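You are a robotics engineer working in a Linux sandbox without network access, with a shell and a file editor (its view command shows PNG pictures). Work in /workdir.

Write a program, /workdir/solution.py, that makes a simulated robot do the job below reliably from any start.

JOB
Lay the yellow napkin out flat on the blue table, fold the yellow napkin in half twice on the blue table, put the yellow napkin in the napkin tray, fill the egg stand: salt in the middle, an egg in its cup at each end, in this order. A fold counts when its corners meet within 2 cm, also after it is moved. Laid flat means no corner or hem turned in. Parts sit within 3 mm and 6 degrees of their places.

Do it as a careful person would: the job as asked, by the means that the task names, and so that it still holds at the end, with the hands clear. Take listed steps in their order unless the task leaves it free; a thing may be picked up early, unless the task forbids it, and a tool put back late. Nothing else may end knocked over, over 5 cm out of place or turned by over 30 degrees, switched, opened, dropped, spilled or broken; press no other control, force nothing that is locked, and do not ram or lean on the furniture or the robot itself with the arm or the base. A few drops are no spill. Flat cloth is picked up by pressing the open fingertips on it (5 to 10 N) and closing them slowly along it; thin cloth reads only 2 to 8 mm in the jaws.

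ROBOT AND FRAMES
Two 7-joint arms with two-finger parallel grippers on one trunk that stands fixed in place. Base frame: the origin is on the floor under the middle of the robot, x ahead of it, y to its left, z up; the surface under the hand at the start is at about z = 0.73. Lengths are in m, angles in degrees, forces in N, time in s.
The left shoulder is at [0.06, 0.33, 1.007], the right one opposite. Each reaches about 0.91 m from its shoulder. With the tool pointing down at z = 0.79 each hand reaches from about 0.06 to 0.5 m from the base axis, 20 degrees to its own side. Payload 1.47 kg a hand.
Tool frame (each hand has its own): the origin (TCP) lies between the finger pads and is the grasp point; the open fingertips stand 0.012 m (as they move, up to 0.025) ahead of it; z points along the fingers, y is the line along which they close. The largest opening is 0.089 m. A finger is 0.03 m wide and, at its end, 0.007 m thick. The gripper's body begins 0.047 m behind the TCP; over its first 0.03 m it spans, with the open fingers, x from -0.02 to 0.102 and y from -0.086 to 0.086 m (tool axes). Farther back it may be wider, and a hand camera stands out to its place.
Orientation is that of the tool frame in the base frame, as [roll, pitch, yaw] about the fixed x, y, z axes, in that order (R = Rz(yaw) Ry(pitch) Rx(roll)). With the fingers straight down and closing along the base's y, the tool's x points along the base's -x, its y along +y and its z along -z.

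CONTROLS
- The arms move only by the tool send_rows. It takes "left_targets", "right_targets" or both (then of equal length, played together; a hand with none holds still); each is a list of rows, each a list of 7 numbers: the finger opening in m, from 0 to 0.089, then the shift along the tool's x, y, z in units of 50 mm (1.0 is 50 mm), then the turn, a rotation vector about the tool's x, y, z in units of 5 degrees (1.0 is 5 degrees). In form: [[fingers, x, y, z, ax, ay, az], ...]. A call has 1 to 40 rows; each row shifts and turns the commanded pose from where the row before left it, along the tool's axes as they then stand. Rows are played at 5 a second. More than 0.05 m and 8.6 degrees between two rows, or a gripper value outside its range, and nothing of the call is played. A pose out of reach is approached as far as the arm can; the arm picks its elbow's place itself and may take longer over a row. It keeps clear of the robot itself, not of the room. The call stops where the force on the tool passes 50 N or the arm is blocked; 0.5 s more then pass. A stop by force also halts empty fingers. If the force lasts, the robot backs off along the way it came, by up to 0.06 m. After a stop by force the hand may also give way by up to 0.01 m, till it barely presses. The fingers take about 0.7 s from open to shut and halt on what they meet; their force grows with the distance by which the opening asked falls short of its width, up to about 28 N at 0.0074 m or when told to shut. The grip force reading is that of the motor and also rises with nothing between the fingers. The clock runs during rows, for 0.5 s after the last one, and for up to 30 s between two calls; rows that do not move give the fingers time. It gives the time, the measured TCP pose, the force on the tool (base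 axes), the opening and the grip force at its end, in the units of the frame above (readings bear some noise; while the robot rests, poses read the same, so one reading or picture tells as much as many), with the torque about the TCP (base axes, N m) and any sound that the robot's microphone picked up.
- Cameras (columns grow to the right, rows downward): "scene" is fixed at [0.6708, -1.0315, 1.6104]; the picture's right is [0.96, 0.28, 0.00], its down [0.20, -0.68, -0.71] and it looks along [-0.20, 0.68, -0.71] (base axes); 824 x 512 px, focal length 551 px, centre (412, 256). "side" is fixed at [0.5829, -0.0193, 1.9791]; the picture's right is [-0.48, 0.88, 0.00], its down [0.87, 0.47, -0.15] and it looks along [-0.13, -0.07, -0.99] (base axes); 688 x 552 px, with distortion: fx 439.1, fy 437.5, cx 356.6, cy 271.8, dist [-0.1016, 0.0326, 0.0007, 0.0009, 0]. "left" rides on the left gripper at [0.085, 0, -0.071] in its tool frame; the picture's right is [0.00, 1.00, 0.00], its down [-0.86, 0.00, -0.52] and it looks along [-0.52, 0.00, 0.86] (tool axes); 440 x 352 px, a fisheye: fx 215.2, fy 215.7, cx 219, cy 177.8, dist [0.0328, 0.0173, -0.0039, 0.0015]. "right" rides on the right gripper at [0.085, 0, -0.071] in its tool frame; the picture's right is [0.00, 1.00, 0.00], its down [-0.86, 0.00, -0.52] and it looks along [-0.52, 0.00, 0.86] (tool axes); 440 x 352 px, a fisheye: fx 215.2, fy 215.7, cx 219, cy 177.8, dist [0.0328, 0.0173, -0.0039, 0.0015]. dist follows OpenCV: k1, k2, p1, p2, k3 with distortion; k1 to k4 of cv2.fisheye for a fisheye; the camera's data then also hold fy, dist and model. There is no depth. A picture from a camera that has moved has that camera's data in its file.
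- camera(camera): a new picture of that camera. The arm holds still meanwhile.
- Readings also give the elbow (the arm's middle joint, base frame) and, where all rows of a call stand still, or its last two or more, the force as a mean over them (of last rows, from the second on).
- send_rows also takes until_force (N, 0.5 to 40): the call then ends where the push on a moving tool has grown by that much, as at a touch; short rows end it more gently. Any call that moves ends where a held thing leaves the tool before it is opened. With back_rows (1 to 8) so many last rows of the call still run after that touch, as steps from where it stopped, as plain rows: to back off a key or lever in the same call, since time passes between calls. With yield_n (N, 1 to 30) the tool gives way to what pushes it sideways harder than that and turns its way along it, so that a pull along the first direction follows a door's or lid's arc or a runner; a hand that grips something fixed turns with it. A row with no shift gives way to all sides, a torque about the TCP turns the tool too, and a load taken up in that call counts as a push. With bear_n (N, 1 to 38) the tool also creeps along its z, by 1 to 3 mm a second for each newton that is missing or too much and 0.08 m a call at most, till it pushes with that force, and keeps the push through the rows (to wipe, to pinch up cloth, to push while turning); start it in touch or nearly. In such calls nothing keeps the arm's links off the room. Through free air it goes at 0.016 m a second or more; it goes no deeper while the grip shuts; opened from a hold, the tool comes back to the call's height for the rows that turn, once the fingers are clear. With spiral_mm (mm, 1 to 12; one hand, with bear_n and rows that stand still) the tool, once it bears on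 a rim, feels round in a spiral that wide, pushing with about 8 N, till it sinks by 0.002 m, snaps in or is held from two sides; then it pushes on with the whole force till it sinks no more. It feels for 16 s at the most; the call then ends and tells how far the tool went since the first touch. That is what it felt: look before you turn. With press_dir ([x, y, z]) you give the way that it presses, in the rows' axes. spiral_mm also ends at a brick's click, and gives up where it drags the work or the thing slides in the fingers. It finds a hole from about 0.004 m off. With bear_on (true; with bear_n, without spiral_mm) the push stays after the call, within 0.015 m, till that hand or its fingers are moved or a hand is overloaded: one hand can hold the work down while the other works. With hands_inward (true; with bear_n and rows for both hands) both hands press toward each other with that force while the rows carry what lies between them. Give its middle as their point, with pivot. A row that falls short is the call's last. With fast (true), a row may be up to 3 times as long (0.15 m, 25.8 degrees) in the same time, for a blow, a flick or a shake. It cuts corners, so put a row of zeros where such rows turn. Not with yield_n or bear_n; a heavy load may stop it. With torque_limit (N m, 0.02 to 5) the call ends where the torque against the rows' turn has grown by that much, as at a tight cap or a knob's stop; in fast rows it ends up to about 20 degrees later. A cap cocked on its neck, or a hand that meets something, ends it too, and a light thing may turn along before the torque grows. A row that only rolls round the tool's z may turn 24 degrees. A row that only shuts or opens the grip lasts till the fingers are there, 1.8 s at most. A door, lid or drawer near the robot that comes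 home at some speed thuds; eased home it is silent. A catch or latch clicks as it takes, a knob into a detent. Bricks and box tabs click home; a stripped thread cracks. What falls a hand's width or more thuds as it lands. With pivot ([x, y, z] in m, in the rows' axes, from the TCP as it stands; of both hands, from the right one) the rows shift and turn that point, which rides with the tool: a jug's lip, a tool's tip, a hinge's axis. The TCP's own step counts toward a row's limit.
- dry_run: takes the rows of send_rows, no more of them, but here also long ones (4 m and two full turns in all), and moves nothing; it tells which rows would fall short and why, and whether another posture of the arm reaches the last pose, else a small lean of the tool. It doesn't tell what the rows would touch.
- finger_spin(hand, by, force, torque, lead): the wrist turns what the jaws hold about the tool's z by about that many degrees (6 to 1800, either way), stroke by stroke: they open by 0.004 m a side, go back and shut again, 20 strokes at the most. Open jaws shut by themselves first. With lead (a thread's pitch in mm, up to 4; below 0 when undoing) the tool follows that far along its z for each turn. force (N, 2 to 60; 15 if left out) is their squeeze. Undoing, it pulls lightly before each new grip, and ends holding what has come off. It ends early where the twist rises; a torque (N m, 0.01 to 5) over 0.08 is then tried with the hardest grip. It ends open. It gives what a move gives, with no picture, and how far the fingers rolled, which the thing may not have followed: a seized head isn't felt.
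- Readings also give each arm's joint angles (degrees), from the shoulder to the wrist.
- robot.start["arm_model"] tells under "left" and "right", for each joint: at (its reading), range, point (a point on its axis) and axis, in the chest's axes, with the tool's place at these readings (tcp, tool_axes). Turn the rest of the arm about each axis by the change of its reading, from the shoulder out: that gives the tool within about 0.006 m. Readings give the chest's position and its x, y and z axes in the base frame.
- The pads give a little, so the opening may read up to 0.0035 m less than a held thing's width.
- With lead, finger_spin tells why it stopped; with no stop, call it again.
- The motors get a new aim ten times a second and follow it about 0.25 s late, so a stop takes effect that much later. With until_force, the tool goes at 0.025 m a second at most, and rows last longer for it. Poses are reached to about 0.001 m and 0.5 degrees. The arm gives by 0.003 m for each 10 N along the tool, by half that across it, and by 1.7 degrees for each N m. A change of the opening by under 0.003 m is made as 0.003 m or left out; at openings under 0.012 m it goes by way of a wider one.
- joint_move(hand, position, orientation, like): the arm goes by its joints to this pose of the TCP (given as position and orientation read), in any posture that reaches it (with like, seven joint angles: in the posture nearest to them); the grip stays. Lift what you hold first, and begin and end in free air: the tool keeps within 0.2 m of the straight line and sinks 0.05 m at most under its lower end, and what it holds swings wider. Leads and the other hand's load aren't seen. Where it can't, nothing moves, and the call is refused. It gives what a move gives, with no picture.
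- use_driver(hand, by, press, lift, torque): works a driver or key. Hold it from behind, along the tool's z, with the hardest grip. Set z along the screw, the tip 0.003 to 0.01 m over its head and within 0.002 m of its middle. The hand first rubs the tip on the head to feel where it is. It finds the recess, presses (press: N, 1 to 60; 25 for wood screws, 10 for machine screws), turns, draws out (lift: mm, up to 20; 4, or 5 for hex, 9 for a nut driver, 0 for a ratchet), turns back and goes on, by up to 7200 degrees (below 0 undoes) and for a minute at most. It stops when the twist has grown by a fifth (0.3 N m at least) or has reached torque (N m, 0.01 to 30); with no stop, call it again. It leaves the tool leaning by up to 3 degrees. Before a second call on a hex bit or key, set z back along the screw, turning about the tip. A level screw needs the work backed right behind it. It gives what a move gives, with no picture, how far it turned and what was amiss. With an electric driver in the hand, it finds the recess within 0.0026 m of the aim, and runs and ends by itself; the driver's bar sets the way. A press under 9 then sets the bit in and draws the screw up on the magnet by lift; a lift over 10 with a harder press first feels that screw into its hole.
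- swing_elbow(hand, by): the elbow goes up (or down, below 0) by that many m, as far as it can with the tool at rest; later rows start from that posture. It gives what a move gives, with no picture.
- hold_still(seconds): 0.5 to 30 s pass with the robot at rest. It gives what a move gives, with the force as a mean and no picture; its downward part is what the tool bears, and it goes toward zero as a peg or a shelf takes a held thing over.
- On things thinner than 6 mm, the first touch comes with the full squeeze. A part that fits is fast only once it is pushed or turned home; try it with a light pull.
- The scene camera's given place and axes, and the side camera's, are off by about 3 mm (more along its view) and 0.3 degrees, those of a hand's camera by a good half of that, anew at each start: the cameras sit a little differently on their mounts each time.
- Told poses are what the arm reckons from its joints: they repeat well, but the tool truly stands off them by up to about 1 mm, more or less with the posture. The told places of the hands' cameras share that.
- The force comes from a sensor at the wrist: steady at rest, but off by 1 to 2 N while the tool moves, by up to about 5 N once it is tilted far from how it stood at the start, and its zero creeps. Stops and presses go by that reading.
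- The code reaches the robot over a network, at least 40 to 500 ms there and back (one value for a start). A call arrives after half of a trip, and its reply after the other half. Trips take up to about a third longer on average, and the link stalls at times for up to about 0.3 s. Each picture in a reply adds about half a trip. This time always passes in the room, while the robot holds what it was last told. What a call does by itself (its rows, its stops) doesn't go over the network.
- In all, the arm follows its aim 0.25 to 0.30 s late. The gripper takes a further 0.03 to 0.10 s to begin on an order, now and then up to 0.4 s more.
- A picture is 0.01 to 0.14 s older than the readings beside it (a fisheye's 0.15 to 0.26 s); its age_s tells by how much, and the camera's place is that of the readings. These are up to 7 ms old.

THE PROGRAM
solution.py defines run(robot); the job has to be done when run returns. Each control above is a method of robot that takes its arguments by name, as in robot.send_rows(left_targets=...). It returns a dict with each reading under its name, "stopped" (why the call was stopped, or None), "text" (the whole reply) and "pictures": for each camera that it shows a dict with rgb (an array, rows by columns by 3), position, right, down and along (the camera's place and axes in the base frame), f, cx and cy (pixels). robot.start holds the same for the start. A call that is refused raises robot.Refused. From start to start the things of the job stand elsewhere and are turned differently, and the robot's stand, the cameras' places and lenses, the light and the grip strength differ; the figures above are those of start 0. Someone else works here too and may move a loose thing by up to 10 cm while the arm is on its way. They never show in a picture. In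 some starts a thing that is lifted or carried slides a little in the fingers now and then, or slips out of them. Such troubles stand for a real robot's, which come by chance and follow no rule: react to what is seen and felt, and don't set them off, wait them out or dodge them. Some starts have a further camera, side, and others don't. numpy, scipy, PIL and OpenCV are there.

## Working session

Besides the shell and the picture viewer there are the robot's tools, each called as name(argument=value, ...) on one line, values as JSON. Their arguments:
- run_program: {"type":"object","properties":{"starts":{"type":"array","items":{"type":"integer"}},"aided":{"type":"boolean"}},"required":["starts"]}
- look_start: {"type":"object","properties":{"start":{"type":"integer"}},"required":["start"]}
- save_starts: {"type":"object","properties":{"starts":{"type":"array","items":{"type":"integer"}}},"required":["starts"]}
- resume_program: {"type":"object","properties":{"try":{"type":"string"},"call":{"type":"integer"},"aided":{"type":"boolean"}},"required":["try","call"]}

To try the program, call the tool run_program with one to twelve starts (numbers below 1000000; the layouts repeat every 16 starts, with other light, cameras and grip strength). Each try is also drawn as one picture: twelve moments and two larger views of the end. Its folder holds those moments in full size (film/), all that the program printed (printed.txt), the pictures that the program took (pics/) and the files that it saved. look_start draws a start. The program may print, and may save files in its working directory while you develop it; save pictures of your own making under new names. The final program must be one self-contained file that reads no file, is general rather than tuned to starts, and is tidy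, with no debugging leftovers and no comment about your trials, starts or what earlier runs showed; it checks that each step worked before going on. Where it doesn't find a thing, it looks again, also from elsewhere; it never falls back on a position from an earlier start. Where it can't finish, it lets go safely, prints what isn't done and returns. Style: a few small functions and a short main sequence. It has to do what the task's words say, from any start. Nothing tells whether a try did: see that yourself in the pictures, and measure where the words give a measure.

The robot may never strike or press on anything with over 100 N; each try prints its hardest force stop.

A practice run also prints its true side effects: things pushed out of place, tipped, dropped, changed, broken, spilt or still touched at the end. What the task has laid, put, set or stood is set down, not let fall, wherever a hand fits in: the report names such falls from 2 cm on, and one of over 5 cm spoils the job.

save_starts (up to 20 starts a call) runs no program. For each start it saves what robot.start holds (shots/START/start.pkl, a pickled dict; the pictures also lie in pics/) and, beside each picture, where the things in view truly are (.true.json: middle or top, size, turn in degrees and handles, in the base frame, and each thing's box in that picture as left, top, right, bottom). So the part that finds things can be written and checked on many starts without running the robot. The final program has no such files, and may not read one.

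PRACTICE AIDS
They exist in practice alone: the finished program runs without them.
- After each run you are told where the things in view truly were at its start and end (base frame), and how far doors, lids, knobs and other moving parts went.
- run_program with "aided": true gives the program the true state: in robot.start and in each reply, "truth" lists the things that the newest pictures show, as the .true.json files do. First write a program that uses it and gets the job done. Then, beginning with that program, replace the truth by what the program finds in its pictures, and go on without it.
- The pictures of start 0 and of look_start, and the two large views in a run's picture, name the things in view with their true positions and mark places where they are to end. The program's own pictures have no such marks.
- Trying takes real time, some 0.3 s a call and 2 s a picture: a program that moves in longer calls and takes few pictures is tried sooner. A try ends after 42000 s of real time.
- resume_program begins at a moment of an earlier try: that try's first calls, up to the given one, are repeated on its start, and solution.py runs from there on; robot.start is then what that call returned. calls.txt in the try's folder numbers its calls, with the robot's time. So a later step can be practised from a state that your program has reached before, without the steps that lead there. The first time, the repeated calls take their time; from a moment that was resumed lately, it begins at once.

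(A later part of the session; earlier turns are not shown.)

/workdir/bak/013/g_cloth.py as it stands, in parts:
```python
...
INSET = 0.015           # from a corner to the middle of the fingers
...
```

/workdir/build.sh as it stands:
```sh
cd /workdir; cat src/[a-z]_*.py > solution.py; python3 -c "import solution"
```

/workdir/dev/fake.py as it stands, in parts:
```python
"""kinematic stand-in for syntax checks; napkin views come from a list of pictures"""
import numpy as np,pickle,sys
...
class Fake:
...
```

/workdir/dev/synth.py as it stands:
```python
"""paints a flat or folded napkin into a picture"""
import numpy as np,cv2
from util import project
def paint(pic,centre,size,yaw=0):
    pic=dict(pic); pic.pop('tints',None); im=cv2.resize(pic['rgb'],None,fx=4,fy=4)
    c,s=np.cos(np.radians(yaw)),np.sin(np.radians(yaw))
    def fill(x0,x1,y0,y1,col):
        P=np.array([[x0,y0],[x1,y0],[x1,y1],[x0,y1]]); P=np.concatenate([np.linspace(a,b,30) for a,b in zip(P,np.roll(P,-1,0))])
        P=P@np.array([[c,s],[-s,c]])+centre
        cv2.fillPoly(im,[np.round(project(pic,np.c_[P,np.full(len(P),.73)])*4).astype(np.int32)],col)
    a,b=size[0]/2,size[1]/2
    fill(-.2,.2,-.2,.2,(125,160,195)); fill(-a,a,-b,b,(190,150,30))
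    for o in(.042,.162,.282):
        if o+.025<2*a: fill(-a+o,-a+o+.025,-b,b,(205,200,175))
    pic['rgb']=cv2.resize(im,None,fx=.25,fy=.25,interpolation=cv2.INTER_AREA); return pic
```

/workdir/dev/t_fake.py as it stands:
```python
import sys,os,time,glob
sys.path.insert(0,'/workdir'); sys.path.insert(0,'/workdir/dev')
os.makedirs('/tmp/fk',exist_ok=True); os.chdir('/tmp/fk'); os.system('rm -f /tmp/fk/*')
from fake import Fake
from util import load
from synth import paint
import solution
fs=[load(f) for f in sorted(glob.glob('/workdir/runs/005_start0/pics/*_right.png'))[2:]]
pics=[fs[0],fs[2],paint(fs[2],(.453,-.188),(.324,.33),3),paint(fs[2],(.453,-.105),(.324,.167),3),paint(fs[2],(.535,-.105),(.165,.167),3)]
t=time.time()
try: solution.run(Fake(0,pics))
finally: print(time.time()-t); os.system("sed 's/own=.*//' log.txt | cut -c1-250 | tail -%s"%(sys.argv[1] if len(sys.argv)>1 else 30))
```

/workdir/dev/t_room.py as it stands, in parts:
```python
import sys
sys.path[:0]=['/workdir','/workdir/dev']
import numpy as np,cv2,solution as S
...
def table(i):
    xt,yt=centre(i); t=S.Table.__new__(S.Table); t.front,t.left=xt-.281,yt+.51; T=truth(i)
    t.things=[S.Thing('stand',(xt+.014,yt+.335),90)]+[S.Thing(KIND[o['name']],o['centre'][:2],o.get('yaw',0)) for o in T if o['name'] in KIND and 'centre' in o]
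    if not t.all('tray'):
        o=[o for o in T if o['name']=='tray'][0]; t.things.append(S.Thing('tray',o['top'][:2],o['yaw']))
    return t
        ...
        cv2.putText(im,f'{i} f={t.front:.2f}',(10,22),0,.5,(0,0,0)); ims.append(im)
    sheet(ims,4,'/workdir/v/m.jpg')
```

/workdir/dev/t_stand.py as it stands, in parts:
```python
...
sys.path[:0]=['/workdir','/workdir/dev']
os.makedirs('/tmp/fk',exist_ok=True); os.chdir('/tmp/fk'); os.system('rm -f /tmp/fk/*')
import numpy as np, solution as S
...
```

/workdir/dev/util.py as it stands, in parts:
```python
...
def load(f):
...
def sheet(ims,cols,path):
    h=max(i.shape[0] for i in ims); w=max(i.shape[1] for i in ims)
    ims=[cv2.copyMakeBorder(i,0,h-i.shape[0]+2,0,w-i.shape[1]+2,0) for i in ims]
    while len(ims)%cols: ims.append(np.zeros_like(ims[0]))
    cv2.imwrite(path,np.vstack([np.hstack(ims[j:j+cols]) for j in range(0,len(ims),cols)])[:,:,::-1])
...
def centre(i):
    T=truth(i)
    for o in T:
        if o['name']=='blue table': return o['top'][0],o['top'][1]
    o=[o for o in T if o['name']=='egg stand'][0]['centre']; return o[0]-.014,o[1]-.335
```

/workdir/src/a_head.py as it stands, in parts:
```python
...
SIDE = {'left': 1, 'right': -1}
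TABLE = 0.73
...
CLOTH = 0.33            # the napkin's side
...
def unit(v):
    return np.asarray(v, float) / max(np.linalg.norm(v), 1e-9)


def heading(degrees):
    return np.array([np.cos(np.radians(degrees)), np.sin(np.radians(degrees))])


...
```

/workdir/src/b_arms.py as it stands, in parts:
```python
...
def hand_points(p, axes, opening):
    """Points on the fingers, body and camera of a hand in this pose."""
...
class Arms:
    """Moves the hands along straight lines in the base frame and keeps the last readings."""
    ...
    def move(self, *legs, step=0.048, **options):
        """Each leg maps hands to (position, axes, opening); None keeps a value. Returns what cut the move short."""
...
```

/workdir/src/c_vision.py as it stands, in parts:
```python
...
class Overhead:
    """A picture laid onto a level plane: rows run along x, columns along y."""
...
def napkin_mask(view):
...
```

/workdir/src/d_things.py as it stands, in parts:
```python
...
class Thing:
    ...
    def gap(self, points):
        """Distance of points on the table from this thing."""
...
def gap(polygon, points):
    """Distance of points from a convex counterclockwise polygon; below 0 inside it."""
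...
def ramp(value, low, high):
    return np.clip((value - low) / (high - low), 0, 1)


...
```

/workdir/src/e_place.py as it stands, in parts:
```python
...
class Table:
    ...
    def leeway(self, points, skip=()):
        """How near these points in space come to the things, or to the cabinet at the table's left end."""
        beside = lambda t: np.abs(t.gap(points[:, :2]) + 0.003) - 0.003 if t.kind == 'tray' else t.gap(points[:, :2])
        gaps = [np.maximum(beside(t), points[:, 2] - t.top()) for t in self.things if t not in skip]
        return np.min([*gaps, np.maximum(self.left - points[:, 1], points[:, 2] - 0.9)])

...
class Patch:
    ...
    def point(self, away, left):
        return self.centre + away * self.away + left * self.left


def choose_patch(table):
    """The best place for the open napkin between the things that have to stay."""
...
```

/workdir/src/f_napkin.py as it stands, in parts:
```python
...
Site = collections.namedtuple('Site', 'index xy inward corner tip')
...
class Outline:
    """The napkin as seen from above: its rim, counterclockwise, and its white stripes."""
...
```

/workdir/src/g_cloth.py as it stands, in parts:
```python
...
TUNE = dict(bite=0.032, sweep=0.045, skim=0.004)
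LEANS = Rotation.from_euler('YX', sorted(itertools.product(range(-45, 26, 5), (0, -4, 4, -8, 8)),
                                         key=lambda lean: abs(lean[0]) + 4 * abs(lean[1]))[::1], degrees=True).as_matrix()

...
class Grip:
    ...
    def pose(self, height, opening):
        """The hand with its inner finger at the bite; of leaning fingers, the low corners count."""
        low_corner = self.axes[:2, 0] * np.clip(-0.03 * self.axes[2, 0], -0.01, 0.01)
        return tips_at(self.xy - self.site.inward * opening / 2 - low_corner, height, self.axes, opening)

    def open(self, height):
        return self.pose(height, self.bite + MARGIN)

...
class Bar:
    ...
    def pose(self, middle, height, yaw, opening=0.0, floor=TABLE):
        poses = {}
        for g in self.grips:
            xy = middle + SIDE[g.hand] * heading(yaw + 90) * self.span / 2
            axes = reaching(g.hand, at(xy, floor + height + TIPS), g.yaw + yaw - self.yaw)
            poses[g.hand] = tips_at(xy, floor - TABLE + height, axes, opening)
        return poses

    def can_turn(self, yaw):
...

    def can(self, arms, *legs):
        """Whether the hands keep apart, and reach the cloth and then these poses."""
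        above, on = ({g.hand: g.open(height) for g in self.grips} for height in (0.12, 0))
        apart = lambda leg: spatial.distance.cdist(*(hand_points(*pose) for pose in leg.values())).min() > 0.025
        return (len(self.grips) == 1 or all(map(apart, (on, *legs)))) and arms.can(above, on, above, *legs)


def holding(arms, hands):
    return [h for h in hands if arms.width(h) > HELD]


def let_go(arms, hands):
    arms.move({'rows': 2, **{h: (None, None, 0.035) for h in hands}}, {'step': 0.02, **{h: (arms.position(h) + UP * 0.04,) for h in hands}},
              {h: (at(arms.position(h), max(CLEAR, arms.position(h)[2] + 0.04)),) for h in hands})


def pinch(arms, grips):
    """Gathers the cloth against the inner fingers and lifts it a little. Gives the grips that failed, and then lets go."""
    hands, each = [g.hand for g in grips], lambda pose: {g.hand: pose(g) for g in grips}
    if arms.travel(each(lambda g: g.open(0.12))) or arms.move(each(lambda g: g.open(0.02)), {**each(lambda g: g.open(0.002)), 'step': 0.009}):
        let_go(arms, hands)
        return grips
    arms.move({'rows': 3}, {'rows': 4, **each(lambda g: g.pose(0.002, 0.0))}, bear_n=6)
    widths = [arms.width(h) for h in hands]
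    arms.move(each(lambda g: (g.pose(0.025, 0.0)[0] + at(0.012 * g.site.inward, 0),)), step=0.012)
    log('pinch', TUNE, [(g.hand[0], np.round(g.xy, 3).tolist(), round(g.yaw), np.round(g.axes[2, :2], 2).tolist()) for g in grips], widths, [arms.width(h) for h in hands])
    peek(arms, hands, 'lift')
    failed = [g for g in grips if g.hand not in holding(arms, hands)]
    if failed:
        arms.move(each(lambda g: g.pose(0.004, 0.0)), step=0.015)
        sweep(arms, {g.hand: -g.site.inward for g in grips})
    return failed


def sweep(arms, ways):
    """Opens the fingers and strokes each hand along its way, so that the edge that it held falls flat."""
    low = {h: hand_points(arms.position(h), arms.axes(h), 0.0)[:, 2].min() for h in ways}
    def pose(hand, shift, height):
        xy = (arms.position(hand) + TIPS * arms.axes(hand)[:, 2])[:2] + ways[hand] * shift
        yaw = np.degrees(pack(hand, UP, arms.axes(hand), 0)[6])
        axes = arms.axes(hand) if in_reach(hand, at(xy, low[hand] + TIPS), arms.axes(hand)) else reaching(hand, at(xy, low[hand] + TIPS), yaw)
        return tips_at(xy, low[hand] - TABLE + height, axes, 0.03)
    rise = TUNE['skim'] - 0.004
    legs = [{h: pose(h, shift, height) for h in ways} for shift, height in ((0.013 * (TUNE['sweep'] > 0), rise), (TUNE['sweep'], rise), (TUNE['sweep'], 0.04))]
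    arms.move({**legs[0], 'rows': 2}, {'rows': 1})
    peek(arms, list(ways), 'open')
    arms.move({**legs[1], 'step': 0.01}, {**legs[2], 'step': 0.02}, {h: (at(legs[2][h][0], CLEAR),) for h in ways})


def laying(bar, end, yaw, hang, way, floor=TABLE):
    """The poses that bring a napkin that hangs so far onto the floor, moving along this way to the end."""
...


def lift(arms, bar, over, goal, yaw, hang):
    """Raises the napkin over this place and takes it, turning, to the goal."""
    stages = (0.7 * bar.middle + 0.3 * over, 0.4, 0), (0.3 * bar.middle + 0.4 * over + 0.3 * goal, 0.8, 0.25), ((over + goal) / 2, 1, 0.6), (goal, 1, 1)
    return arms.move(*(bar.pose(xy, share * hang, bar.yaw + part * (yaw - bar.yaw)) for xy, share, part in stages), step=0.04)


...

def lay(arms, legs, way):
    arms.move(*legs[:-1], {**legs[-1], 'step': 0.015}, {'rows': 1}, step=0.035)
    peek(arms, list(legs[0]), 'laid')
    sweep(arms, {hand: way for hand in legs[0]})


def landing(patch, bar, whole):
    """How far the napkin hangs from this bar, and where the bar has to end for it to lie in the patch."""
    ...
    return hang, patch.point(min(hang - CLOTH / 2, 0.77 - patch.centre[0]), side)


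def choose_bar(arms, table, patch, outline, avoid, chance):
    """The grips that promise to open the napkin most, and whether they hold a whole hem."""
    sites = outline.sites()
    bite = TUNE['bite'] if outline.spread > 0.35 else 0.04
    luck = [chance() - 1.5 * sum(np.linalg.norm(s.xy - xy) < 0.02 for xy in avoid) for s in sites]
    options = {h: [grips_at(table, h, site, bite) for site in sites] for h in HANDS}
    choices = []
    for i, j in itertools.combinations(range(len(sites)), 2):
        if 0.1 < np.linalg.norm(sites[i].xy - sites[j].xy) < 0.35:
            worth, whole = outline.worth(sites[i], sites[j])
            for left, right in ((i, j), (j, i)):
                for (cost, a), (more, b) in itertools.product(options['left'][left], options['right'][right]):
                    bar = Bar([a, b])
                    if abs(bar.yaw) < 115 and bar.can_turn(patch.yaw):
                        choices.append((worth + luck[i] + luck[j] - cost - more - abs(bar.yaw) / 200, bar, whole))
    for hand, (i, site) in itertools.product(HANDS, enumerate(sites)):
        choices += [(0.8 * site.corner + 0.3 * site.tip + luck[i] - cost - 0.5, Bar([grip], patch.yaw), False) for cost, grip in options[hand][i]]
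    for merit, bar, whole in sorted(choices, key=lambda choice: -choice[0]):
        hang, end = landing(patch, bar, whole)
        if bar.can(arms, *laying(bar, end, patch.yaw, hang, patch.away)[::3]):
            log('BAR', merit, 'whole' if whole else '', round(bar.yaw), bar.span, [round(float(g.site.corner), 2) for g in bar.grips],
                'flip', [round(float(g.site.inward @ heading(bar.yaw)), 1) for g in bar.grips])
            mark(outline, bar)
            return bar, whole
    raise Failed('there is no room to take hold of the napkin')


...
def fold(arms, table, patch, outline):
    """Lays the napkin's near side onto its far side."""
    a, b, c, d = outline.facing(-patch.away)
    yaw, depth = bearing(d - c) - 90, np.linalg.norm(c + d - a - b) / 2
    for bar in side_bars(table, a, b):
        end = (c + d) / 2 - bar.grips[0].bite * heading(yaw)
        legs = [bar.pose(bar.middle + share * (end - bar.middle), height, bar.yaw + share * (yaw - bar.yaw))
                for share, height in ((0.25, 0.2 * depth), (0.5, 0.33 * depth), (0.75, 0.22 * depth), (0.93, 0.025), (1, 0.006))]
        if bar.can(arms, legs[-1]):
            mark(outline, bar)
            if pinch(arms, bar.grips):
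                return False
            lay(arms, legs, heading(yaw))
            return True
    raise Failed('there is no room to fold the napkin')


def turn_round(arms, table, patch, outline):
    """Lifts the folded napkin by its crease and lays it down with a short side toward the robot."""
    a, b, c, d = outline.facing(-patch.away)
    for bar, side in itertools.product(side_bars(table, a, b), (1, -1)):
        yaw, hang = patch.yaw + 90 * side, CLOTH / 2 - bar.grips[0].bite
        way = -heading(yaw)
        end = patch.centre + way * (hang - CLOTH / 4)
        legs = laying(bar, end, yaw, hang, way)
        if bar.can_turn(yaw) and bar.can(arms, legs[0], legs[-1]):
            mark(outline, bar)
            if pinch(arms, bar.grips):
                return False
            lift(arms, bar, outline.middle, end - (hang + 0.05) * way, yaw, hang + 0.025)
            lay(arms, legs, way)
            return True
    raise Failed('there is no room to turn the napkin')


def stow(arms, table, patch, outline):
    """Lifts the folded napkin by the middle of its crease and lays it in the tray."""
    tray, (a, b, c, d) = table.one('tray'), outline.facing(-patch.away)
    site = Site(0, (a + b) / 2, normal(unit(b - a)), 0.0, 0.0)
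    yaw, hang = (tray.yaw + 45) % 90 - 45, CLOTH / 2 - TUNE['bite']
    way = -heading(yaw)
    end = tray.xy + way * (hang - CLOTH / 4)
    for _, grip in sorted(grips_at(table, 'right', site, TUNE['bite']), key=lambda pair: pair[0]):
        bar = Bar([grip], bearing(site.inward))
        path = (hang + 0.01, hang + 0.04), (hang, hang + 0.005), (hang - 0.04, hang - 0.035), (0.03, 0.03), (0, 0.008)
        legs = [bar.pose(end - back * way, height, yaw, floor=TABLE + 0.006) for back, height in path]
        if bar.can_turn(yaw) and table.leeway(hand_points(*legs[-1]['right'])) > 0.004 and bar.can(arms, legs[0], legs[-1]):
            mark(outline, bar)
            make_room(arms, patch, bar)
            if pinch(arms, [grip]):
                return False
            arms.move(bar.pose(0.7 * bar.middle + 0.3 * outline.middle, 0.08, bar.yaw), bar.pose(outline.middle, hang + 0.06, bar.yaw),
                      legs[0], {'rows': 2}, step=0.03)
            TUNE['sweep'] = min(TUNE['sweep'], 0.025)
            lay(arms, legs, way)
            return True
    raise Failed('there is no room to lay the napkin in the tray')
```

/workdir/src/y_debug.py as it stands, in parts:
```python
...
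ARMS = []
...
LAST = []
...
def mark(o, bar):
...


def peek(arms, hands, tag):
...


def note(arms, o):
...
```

```bash
cd /workdir && python3 - <<'E'
s=open('src/g_cloth.py').read()
s=s.replace("itertools.product(range(-45, 26, 5), (0, -4, 4, -8, 8))","itertools.product(range(-25, 46, 5), (0, -4, 4, -8, 8))").replace("[::1], degrees",", degrees")
a=s.index("    def can(self, arms, *legs):"); b=s.index("def holding")
s=s[:a]+'''    def laying(self, end, yaw, way, path, floor=TABLE):
        """Poses that lead along this way to the end, then stroke on with open fingers so that the held edge falls flat."""
        sweep, skim = TUNE['sweep'], TUNE['skim']
        release = (-min(sweep, 0.013), skim), (-sweep, skim), (-sweep, 0.04), (-sweep, 0.11)
        return [self.pose(end - back * way, height, yaw, opening, floor)
                for steps, opening in (((*path, (0, 0.005)), 0.0), (release, 0.03)) for back, height in steps]

    def can(self, arms, table, legs):
        """Whether the hands reach the cloth and then these poses, clear of each other and of the things."""
        above, on = ({g.hand: g.open(height) for g in self.grips} for height in (0.12, 0))
        for leg in (on, *legs):
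            bodies = [hand_points(*pose) for pose in leg.values()]
            if table.leeway(np.concatenate(bodies)) < 0.002 or len(bodies) == 2 and spatial.distance.cdist(*bodies).min() < 0.025:
                return False
        return arms.can(above, on, above, legs[0], legs[-3])


'''+s[b:]
s=s.replace('''        arms.move(each(lambda g: g.pose(0.004, 0.0)), step=0.015)
        sweep(arms, {g.hand: -g.site.inward for g in grips})
''','''        arms.move(each(lambda g: g.pose(0.005, 0.0)), {'rows': 2, **each(lambda g: g.open(0.005))}, {'rows': 1}, each(lambda g: g.open(0.04)), step=0.015)
        arms.move(each(lambda g: g.open(0.12)))
''')
a=s.index("def sweep(arms"); b=s.index("def lift(")
s=s[:a]+s[b:]
a=s.index("def lay(arms"); b=s.index("def choose_bar")
s=s[:a]+'''def lay(arms, legs):
    *path, end, opened, stroked, raised, clear = legs
    arms.move(*path, {**end, 'step': 0.015}, {'rows': 1}, step=0.035)
    peek(arms, list(end), 'laid')
    arms.move({**opened, 'rows': 2}, {'rows': 1})
    peek(arms, list(end), 'open')
    arms.move({**stroked, 'step': 0.01}, {**raised, 'step': 0.02}, clear)


def trailing(hang):
    """Distances from the end, and heights, that lower a napkin that hangs so far and drag it a little."""
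    return (hang + 0.05, hang + 0.01), (hang - 0.03, hang - 0.04), (0.04, 0.03)


def spreading(patch, bar, whole):
    """How far the napkin hangs from this bar, where the bar starts to lay it in the patch, and its poses from there."""
    hang = np.hypot(CLOTH, 0 if whole else CLOTH - 2 * INSET - bar.span) - bar.grips[0].bite
    side = sum(SIDE[g.hand] * g.site.corner for g in bar.grips) * max(0, 0.12 - bar.span / 2) * (bar.span > 0)
    end = patch.point(min(hang - CLOTH / 2, 0.76 - patch.centre[0]), side)
    return hang, end - (hang + 0.05) * patch.away, bar.laying(end, patch.yaw, patch.away, trailing(hang))


'''+s[b:]
s=s.replace('''        hang, end = landing(patch, bar, whole)
        if bar.can(arms, *laying(bar, end, patch.yaw, hang, patch.away)[::3]):
''','''        if bar.can(arms, table, spreading(patch, bar, whole)[2]):
''')
s=s.replace('''    hang, end = landing(patch, bar, whole)
    start = end - (hang + 0.05) * patch.away
''','''    hang, start, _ = spreading(patch, bar, whole)
''')
s=s.replace('''    hang, end = landing(patch, bar, whole)
    lay(arms, laying(bar, end, patch.yaw, hang, patch.away), patch.away)
''','''    lay(arms, spreading(patch, bar, whole)[2])
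''')
a=s.index("        legs = [bar.pose(bar.middle + share"); b=s.index("            mark(outline, bar)\n            if pinch(arms, bar.grips):\n                return False\n            lay(arms, legs, heading")
s=s[:a]+'''        length = np.linalg.norm(end - bar.middle)
        path = (0.75 * length, 0.2 * depth), (0.5 * length, 0.33 * depth), (0.25 * length, 0.22 * depth), (0.02, 0.025)
        legs = bar.laying(end, yaw, unit(end - bar.middle), path)
        if bar.can(arms, table, legs):
'''+s[b:]
s=s.replace("lay(arms, legs, heading(yaw))","lay(arms, legs)").replace("lay(arms, legs, way)","lay(arms, legs)")
s=s.replace('''        legs = laying(bar, end, yaw, hang, way)
        if bar.can_turn(yaw) and bar.can(arms, legs[0], legs[-1]):''','''        legs = bar.laying(end, yaw, way, trailing(hang))
        if bar.can_turn(yaw) and bar.can(arms, table, legs):''')
s=s.replace('''        path = (hang + 0.01, hang + 0.04), (hang, hang + 0.005), (hang - 0.04, hang - 0.035), (0.03, 0.03), (0, 0.008)
        legs = [bar.pose(end - back * way, height, yaw, floor=TABLE + 0.006) for back, height in path]
        if bar.can_turn(yaw) and table.leeway(hand_points(*legs[-1]['right'])) > 0.004 and bar.can(arms, legs[0], legs[-1]):''','''        path = (hang + 0.01, hang + 0.045), (hang + 0.01, hang + 0.005), (hang - 0.04, hang - 0.04), (0.03, 0.03)
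        legs = bar.laying(end, yaw, way, path, TABLE + 0.009)
        if bar.can_turn(yaw) and bar.can(arms, table, legs):''')
s=s.replace("            TUNE['sweep'] = min(TUNE['sweep'], 0.025)\n","")
s=s.replace("    site = Site(0, (a + b) / 2","    TUNE['sweep'] = min(TUNE['sweep'], 0.02)\n    site = Site(0, (a + b) / 2")
open('src/g_cloth.py','w').write(s)
E
sh build.sh; cat > dev/t_bar.py <<'E'
"""grip choice on the napkin views of earlier runs: t_bar.py SIZE runs/..."""
import sys,glob,os,time
sys.path[:0]=['/workdir','/workdir/dev']
os.makedirs('/tmp/fk',exist_ok=True); os.system('rm -f /tmp/fk/*')
import numpy as np,cv2,solution as S
from util import load,sheet
from fake import Fake
from t_room import table
size=int(sys.argv[1]); dirs=[os.path.abspath(d) for d in sys.argv[2:]]; os.chdir('/tmp/fk'); ims=[]; ts=[]
for d in dirs:
    i=int(d.split('start')[1])%16; t=table(i); patch=S.choose_patch(t)
    t.things=[x for x in t.things if x.kind in S.BLOCKS or S.gap(patch.corners,x.xy)>.06]
    arms=S.Arms(Fake(i)); S.ARMS[:]=[arms]; last=None
    for f in sorted(glob.glob(d+'/pics/*_right.png'))[2:]:
        p=load(f)
        if abs(p['position'][2]-1.15)>.004: continue
        arms.state['pictures']={'right':p}; arms.hue['right']=p['hue']; arms.state['truth']=[]
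        v=S.Overhead(p,patch.centre,.32); m=S.napkin_mask(v)&(v.xy[...,0]>t.front-.03)
        t0=time.time(); o=S.Outline(v,m)
        if last is not None and abs(o.spread-last)<.01: continue
        last=o.spread; S.note(arms,o)
        try:
            bar,whole=S.choose_bar(arms,t,patch,o,[],lambda:0)
            txt=open('log.txt').read().strip().split('\n')[-1].split()[2:4]
        except S.Failed: txt=['none']
        ts.append(time.time()-t0)
        im=cv2.resize(S.LAST[1],(size,size),interpolation=cv2.INTER_AREA); cv2.putText(im,' '.join(txt),(2,14),0,.5,(0,0,160),1,cv2.LINE_AA); ims.append(im[...,::-1])
print(np.round(ts,1)); sheet(ims,1980//size,'/workdir/v/m.jpg')
E
python3 dev/t_bar.py 196 runs/007_start{0,1,2,5,8,9,10,12,4}
```

```text
[0.7 0.6 0.7 1.2 0.6 0.6 0.3 0.5 0.6 0.8 1.  0.5 0.5 0.4 0.8 1.3 0.9 0.7
 0.7 0.5 0.4 0.8 0.9 0.7 0.5 0.8 0.4 0.4 0.8 0.6 0.6 0.7 0.3 0.5 1.1 1.3
 0.9 0.6 0.7 0.3 0.3 0.5 0.6 0.5 0.5 0.5 0.5 0.7 0.3 0.6 0.7 0.5 0.8 1.
 0.6 0.5 0.7 0.6 0.5 0.6 0.8 0.6 0.8 0.7]
```

View /workdir/v/m.jpg

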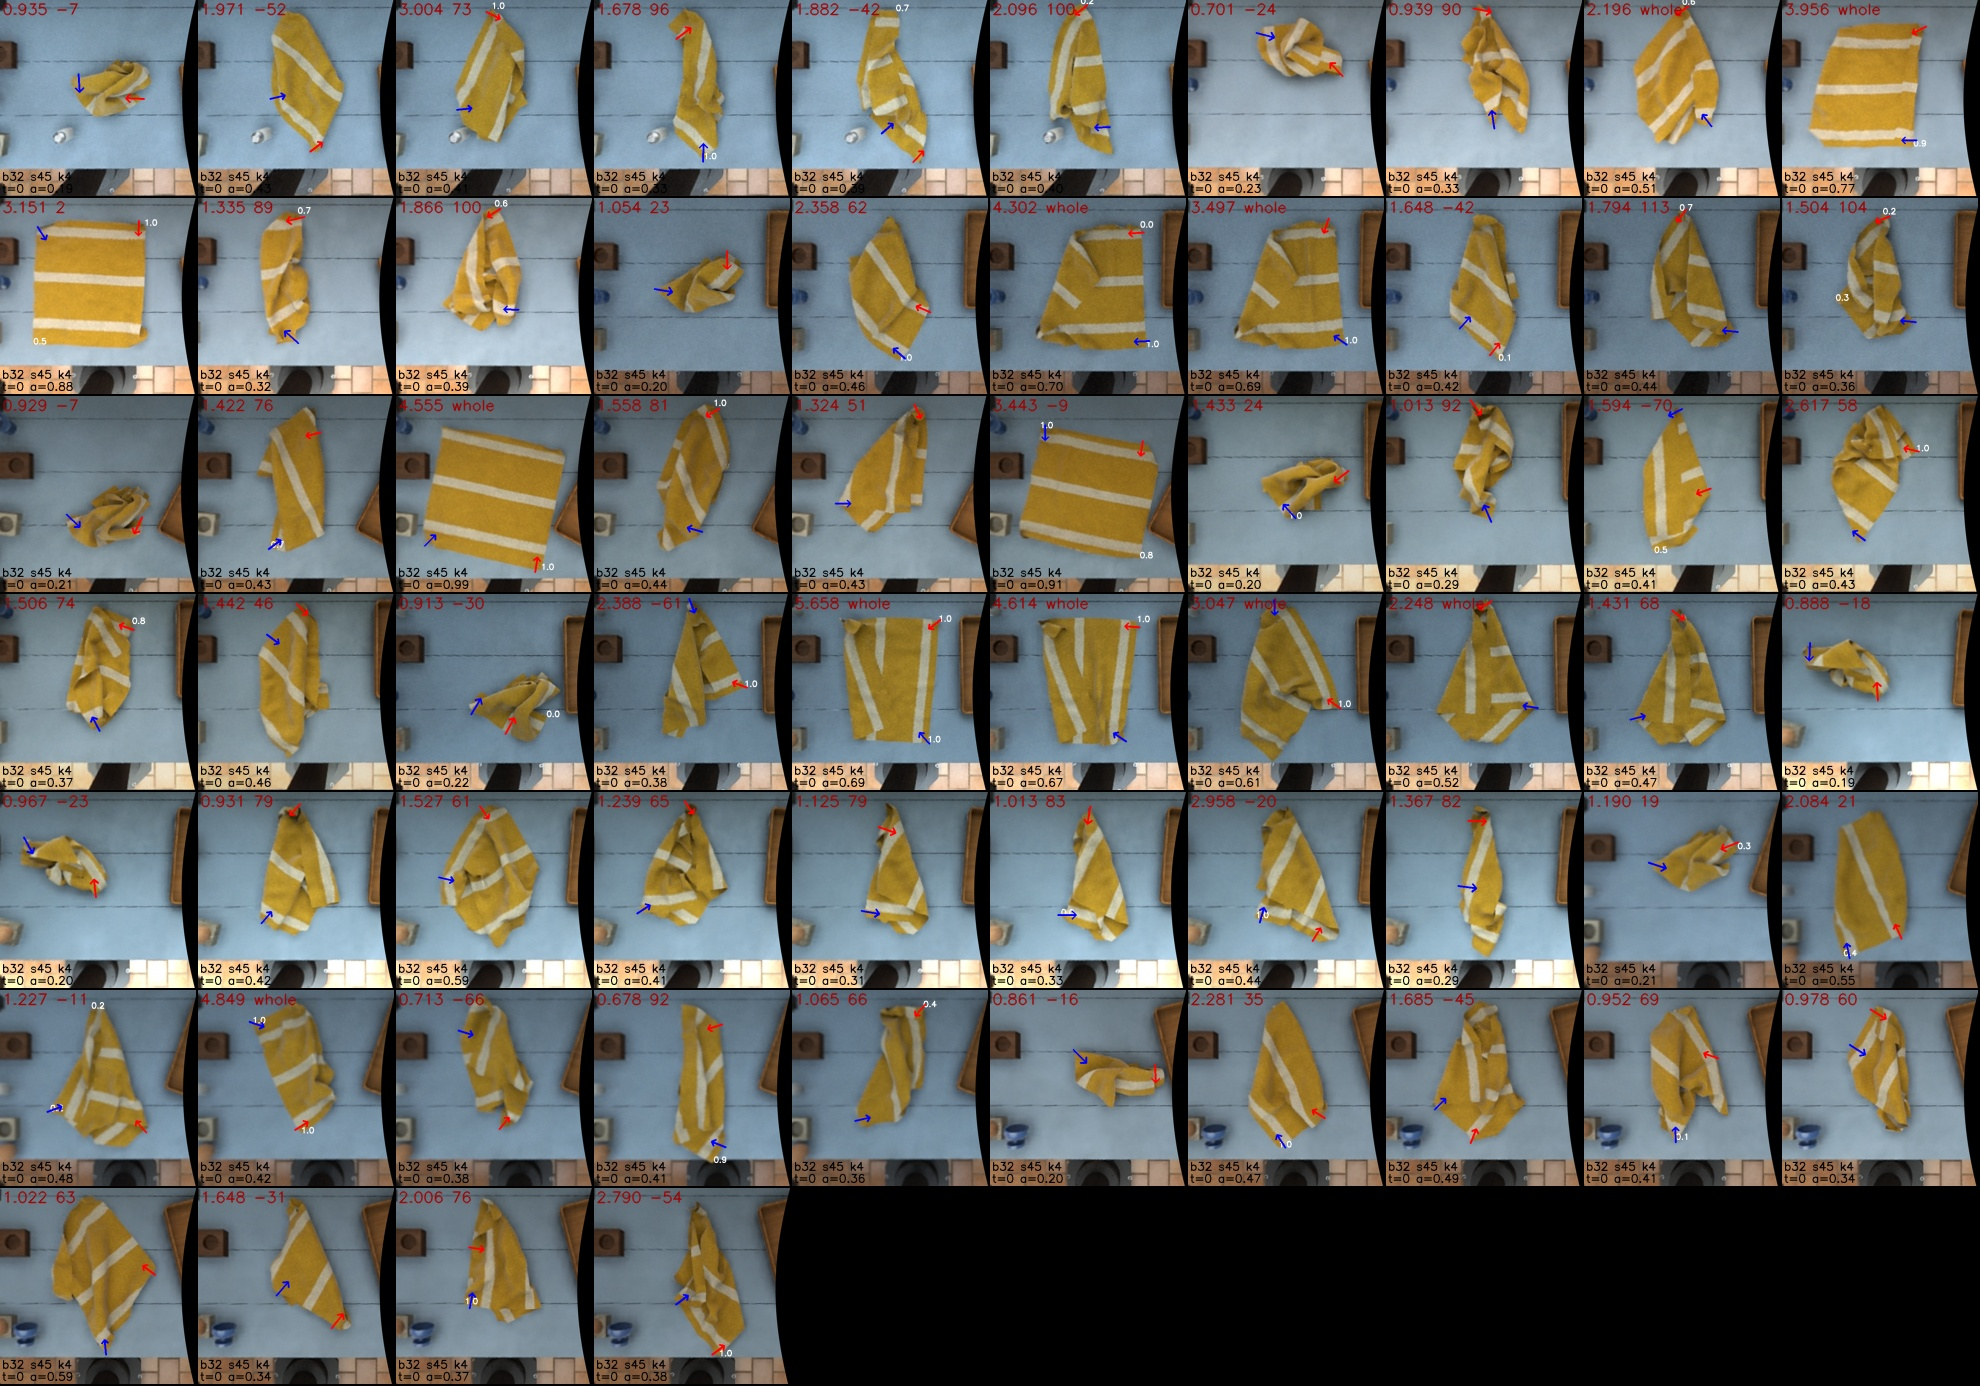

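```bash
cd /workdir && python3 - <<'E'
s=open('src/g_cloth.py').read()
s=s.replace("    luck = [chance() - 1.5 * sum(np.linalg.norm(s.xy - xy) < 0.02 for xy in avoid) for s in sites]\n",
"    luck = [chance() - 1.5 * sum(np.linalg.norm(s.xy - xy) < 0.02 for xy in avoid)\n            - 0.4 * ramp((s.xy - patch.centre) @ patch.away, 0.06, 0.14) * (1 - s.corner) for s in sites]\n")
open('src/g_cloth.py','w').write(s)
s=open('dev/t_fake.py').read()
s=s.replace("paint(fs[2],(.453,-.105),(.324,.167),3),paint(fs[2],(.535,-.105),(.165,.167),3)]","paint(fs[2],(.535,-.188),(.165,.33),3),paint(fs[2],(.453,-.188),(.33,.165),3),paint(fs[2],(.535,-.188),(.165,.167),3),paint(fs[2],(.43,-.45),(.165,.167),3)]\nsolution.calibrate=solution.clear_patch=lambda *a:0\nimport t_room\ndef T(arms):\n    t=t_room.table(0); t.things=[x for x in t.things if x.kind in solution.BLOCKS]; return t\nTable=solution.Table; tab=T(0); solution.Table=lambda arms:tab")
open('dev/t_fake.py','w').write(s)
E
sh build.sh; python3 dev/t_fake.py 40
```

```text
   0.0                ~~~~~~~^^^^^^^   File "/workdir/solution.py", line 554, in <lambda>     outside = lambda points: np.abs((points - centres[:, None]) @ np.c_[heading(yaw), heading(yaw + 90)]).max(-1) - CLOTH / 2                                   
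0.012496709823608398
```

```bash
cd /workdir && sed -i 's/if x.kind in solution.BLOCKS\]/if x.kind in solution.BLOCKS or x.xy[1]>.1]/' dev/t_fake.py; python3 dev/t_fake.py 40
```

```text
   4.0 view 1 0.194 [0.159, 0.108, 0.213, 0.124] [21.0, 14.0, 25.0, 3.0] 
   4.0 BAR 1.244  12 0.170 [0.0, 0.0] flip [-1.0, 0.5]
  12.6 pinch {'bite': 0.032, 'sweep': 0.05, 'skim': 0.012} [('l', [0.465, -0.137], 267, [0.0, 0.0]), ('r', [0.501, -0.303], -17, [0.0, 0.0])] [0.002, 0.002] [0.002, 0.002]
  21.0 stretched 0.313 [0.0, 0.0, 0.0] [0.0, 0.0, 0.0] [0.002, 0.002] 
  34.0 view 5 0.794 [0.402, 0.269, 0.277, 0.297] [2.0, 74.0, 0.0, 2.0] 
  34.0 BAR 3.571  13 0.284 [1.0, 0.0] flip [1.0, 1.0]
  42.0 pinch {'bite': 0.024, 'sweep': 0, 'skim': 0.004} [('l', [0.378, -0.091], 103, [0.0, 0.0]), ('r', [0.443, -0.368], -61, [0.0, 0.0])] [0.002, 0.002] [0.002, 0.002]
  47.8 stretched 0.313 [0.0, 0.0, 0.0] [0.0, 0.0, 0.0] [0.002, 0.002] 
  60.0 view 9 0.981 [0.329, 0.324, 0.33, 0.324] [1.0, 1.0, 2.0, 1.0] 
  60.0 FOLD
  66.8 pinch {'bite': 0.032, 'sweep': 0.05, 'skim': 0.003} [('l', [0.316, -0.046], 273, [0.0, 0.0]), ('r', [0.331, -0.345], -267, [0.0, 0.0])] [0.002, 0.002] [0.002, 0.002]
  78.0 view 13 0.500 [0.329, 0.165, 0.331, 0.165] [1.0, 2.0, 2.0, 2.0] 
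  78.0 TURN_ROUND
  85.8 pinch {'bite': 0.024, 'sweep': 0.05, 'skim': 0.003} [('l', [0.469, -0.042], 93, [0.0, 0.0]), ('r', [0.485, -0.34], -267, [0.0, 0.0])] [0.002, 0.002] [0.002, 0.002]
 100.6 view 17 0.499 [0.164, 0.33, 0.165, 0.33] [1.0, 1.0, 2.0, 2.0] 
 100.6 FOLD
 107.4 pinch {'bite': 0.032, 'sweep': 0.05, 'skim': 0.012} [('l', [0.317, -0.128], 273, [0.0, 0.0]), ('r', [0.324, -0.262], -267, [0.0, 0.0])] [0.002, 0.002] [0.002, 0.002]
 118.8 view 21 0.252 [0.166, 0.165, 0.167, 0.165] [1.0, 1.0, 2.0, 2.0] 
 118.8 STOW
 128.2 pinch {'bite': 0.032, 'sweep': 0.02, 'skim': 0.003} [('r', [0.485, -0.191], -87, [0.0, 0.0])] [0.002] [0.002]
 143.0 view 25 0.254 [0.167, 0.166, 0.168, 0.165] [2.0, 2.0, 3.0, 2.0] 
3.4861769676208496
```

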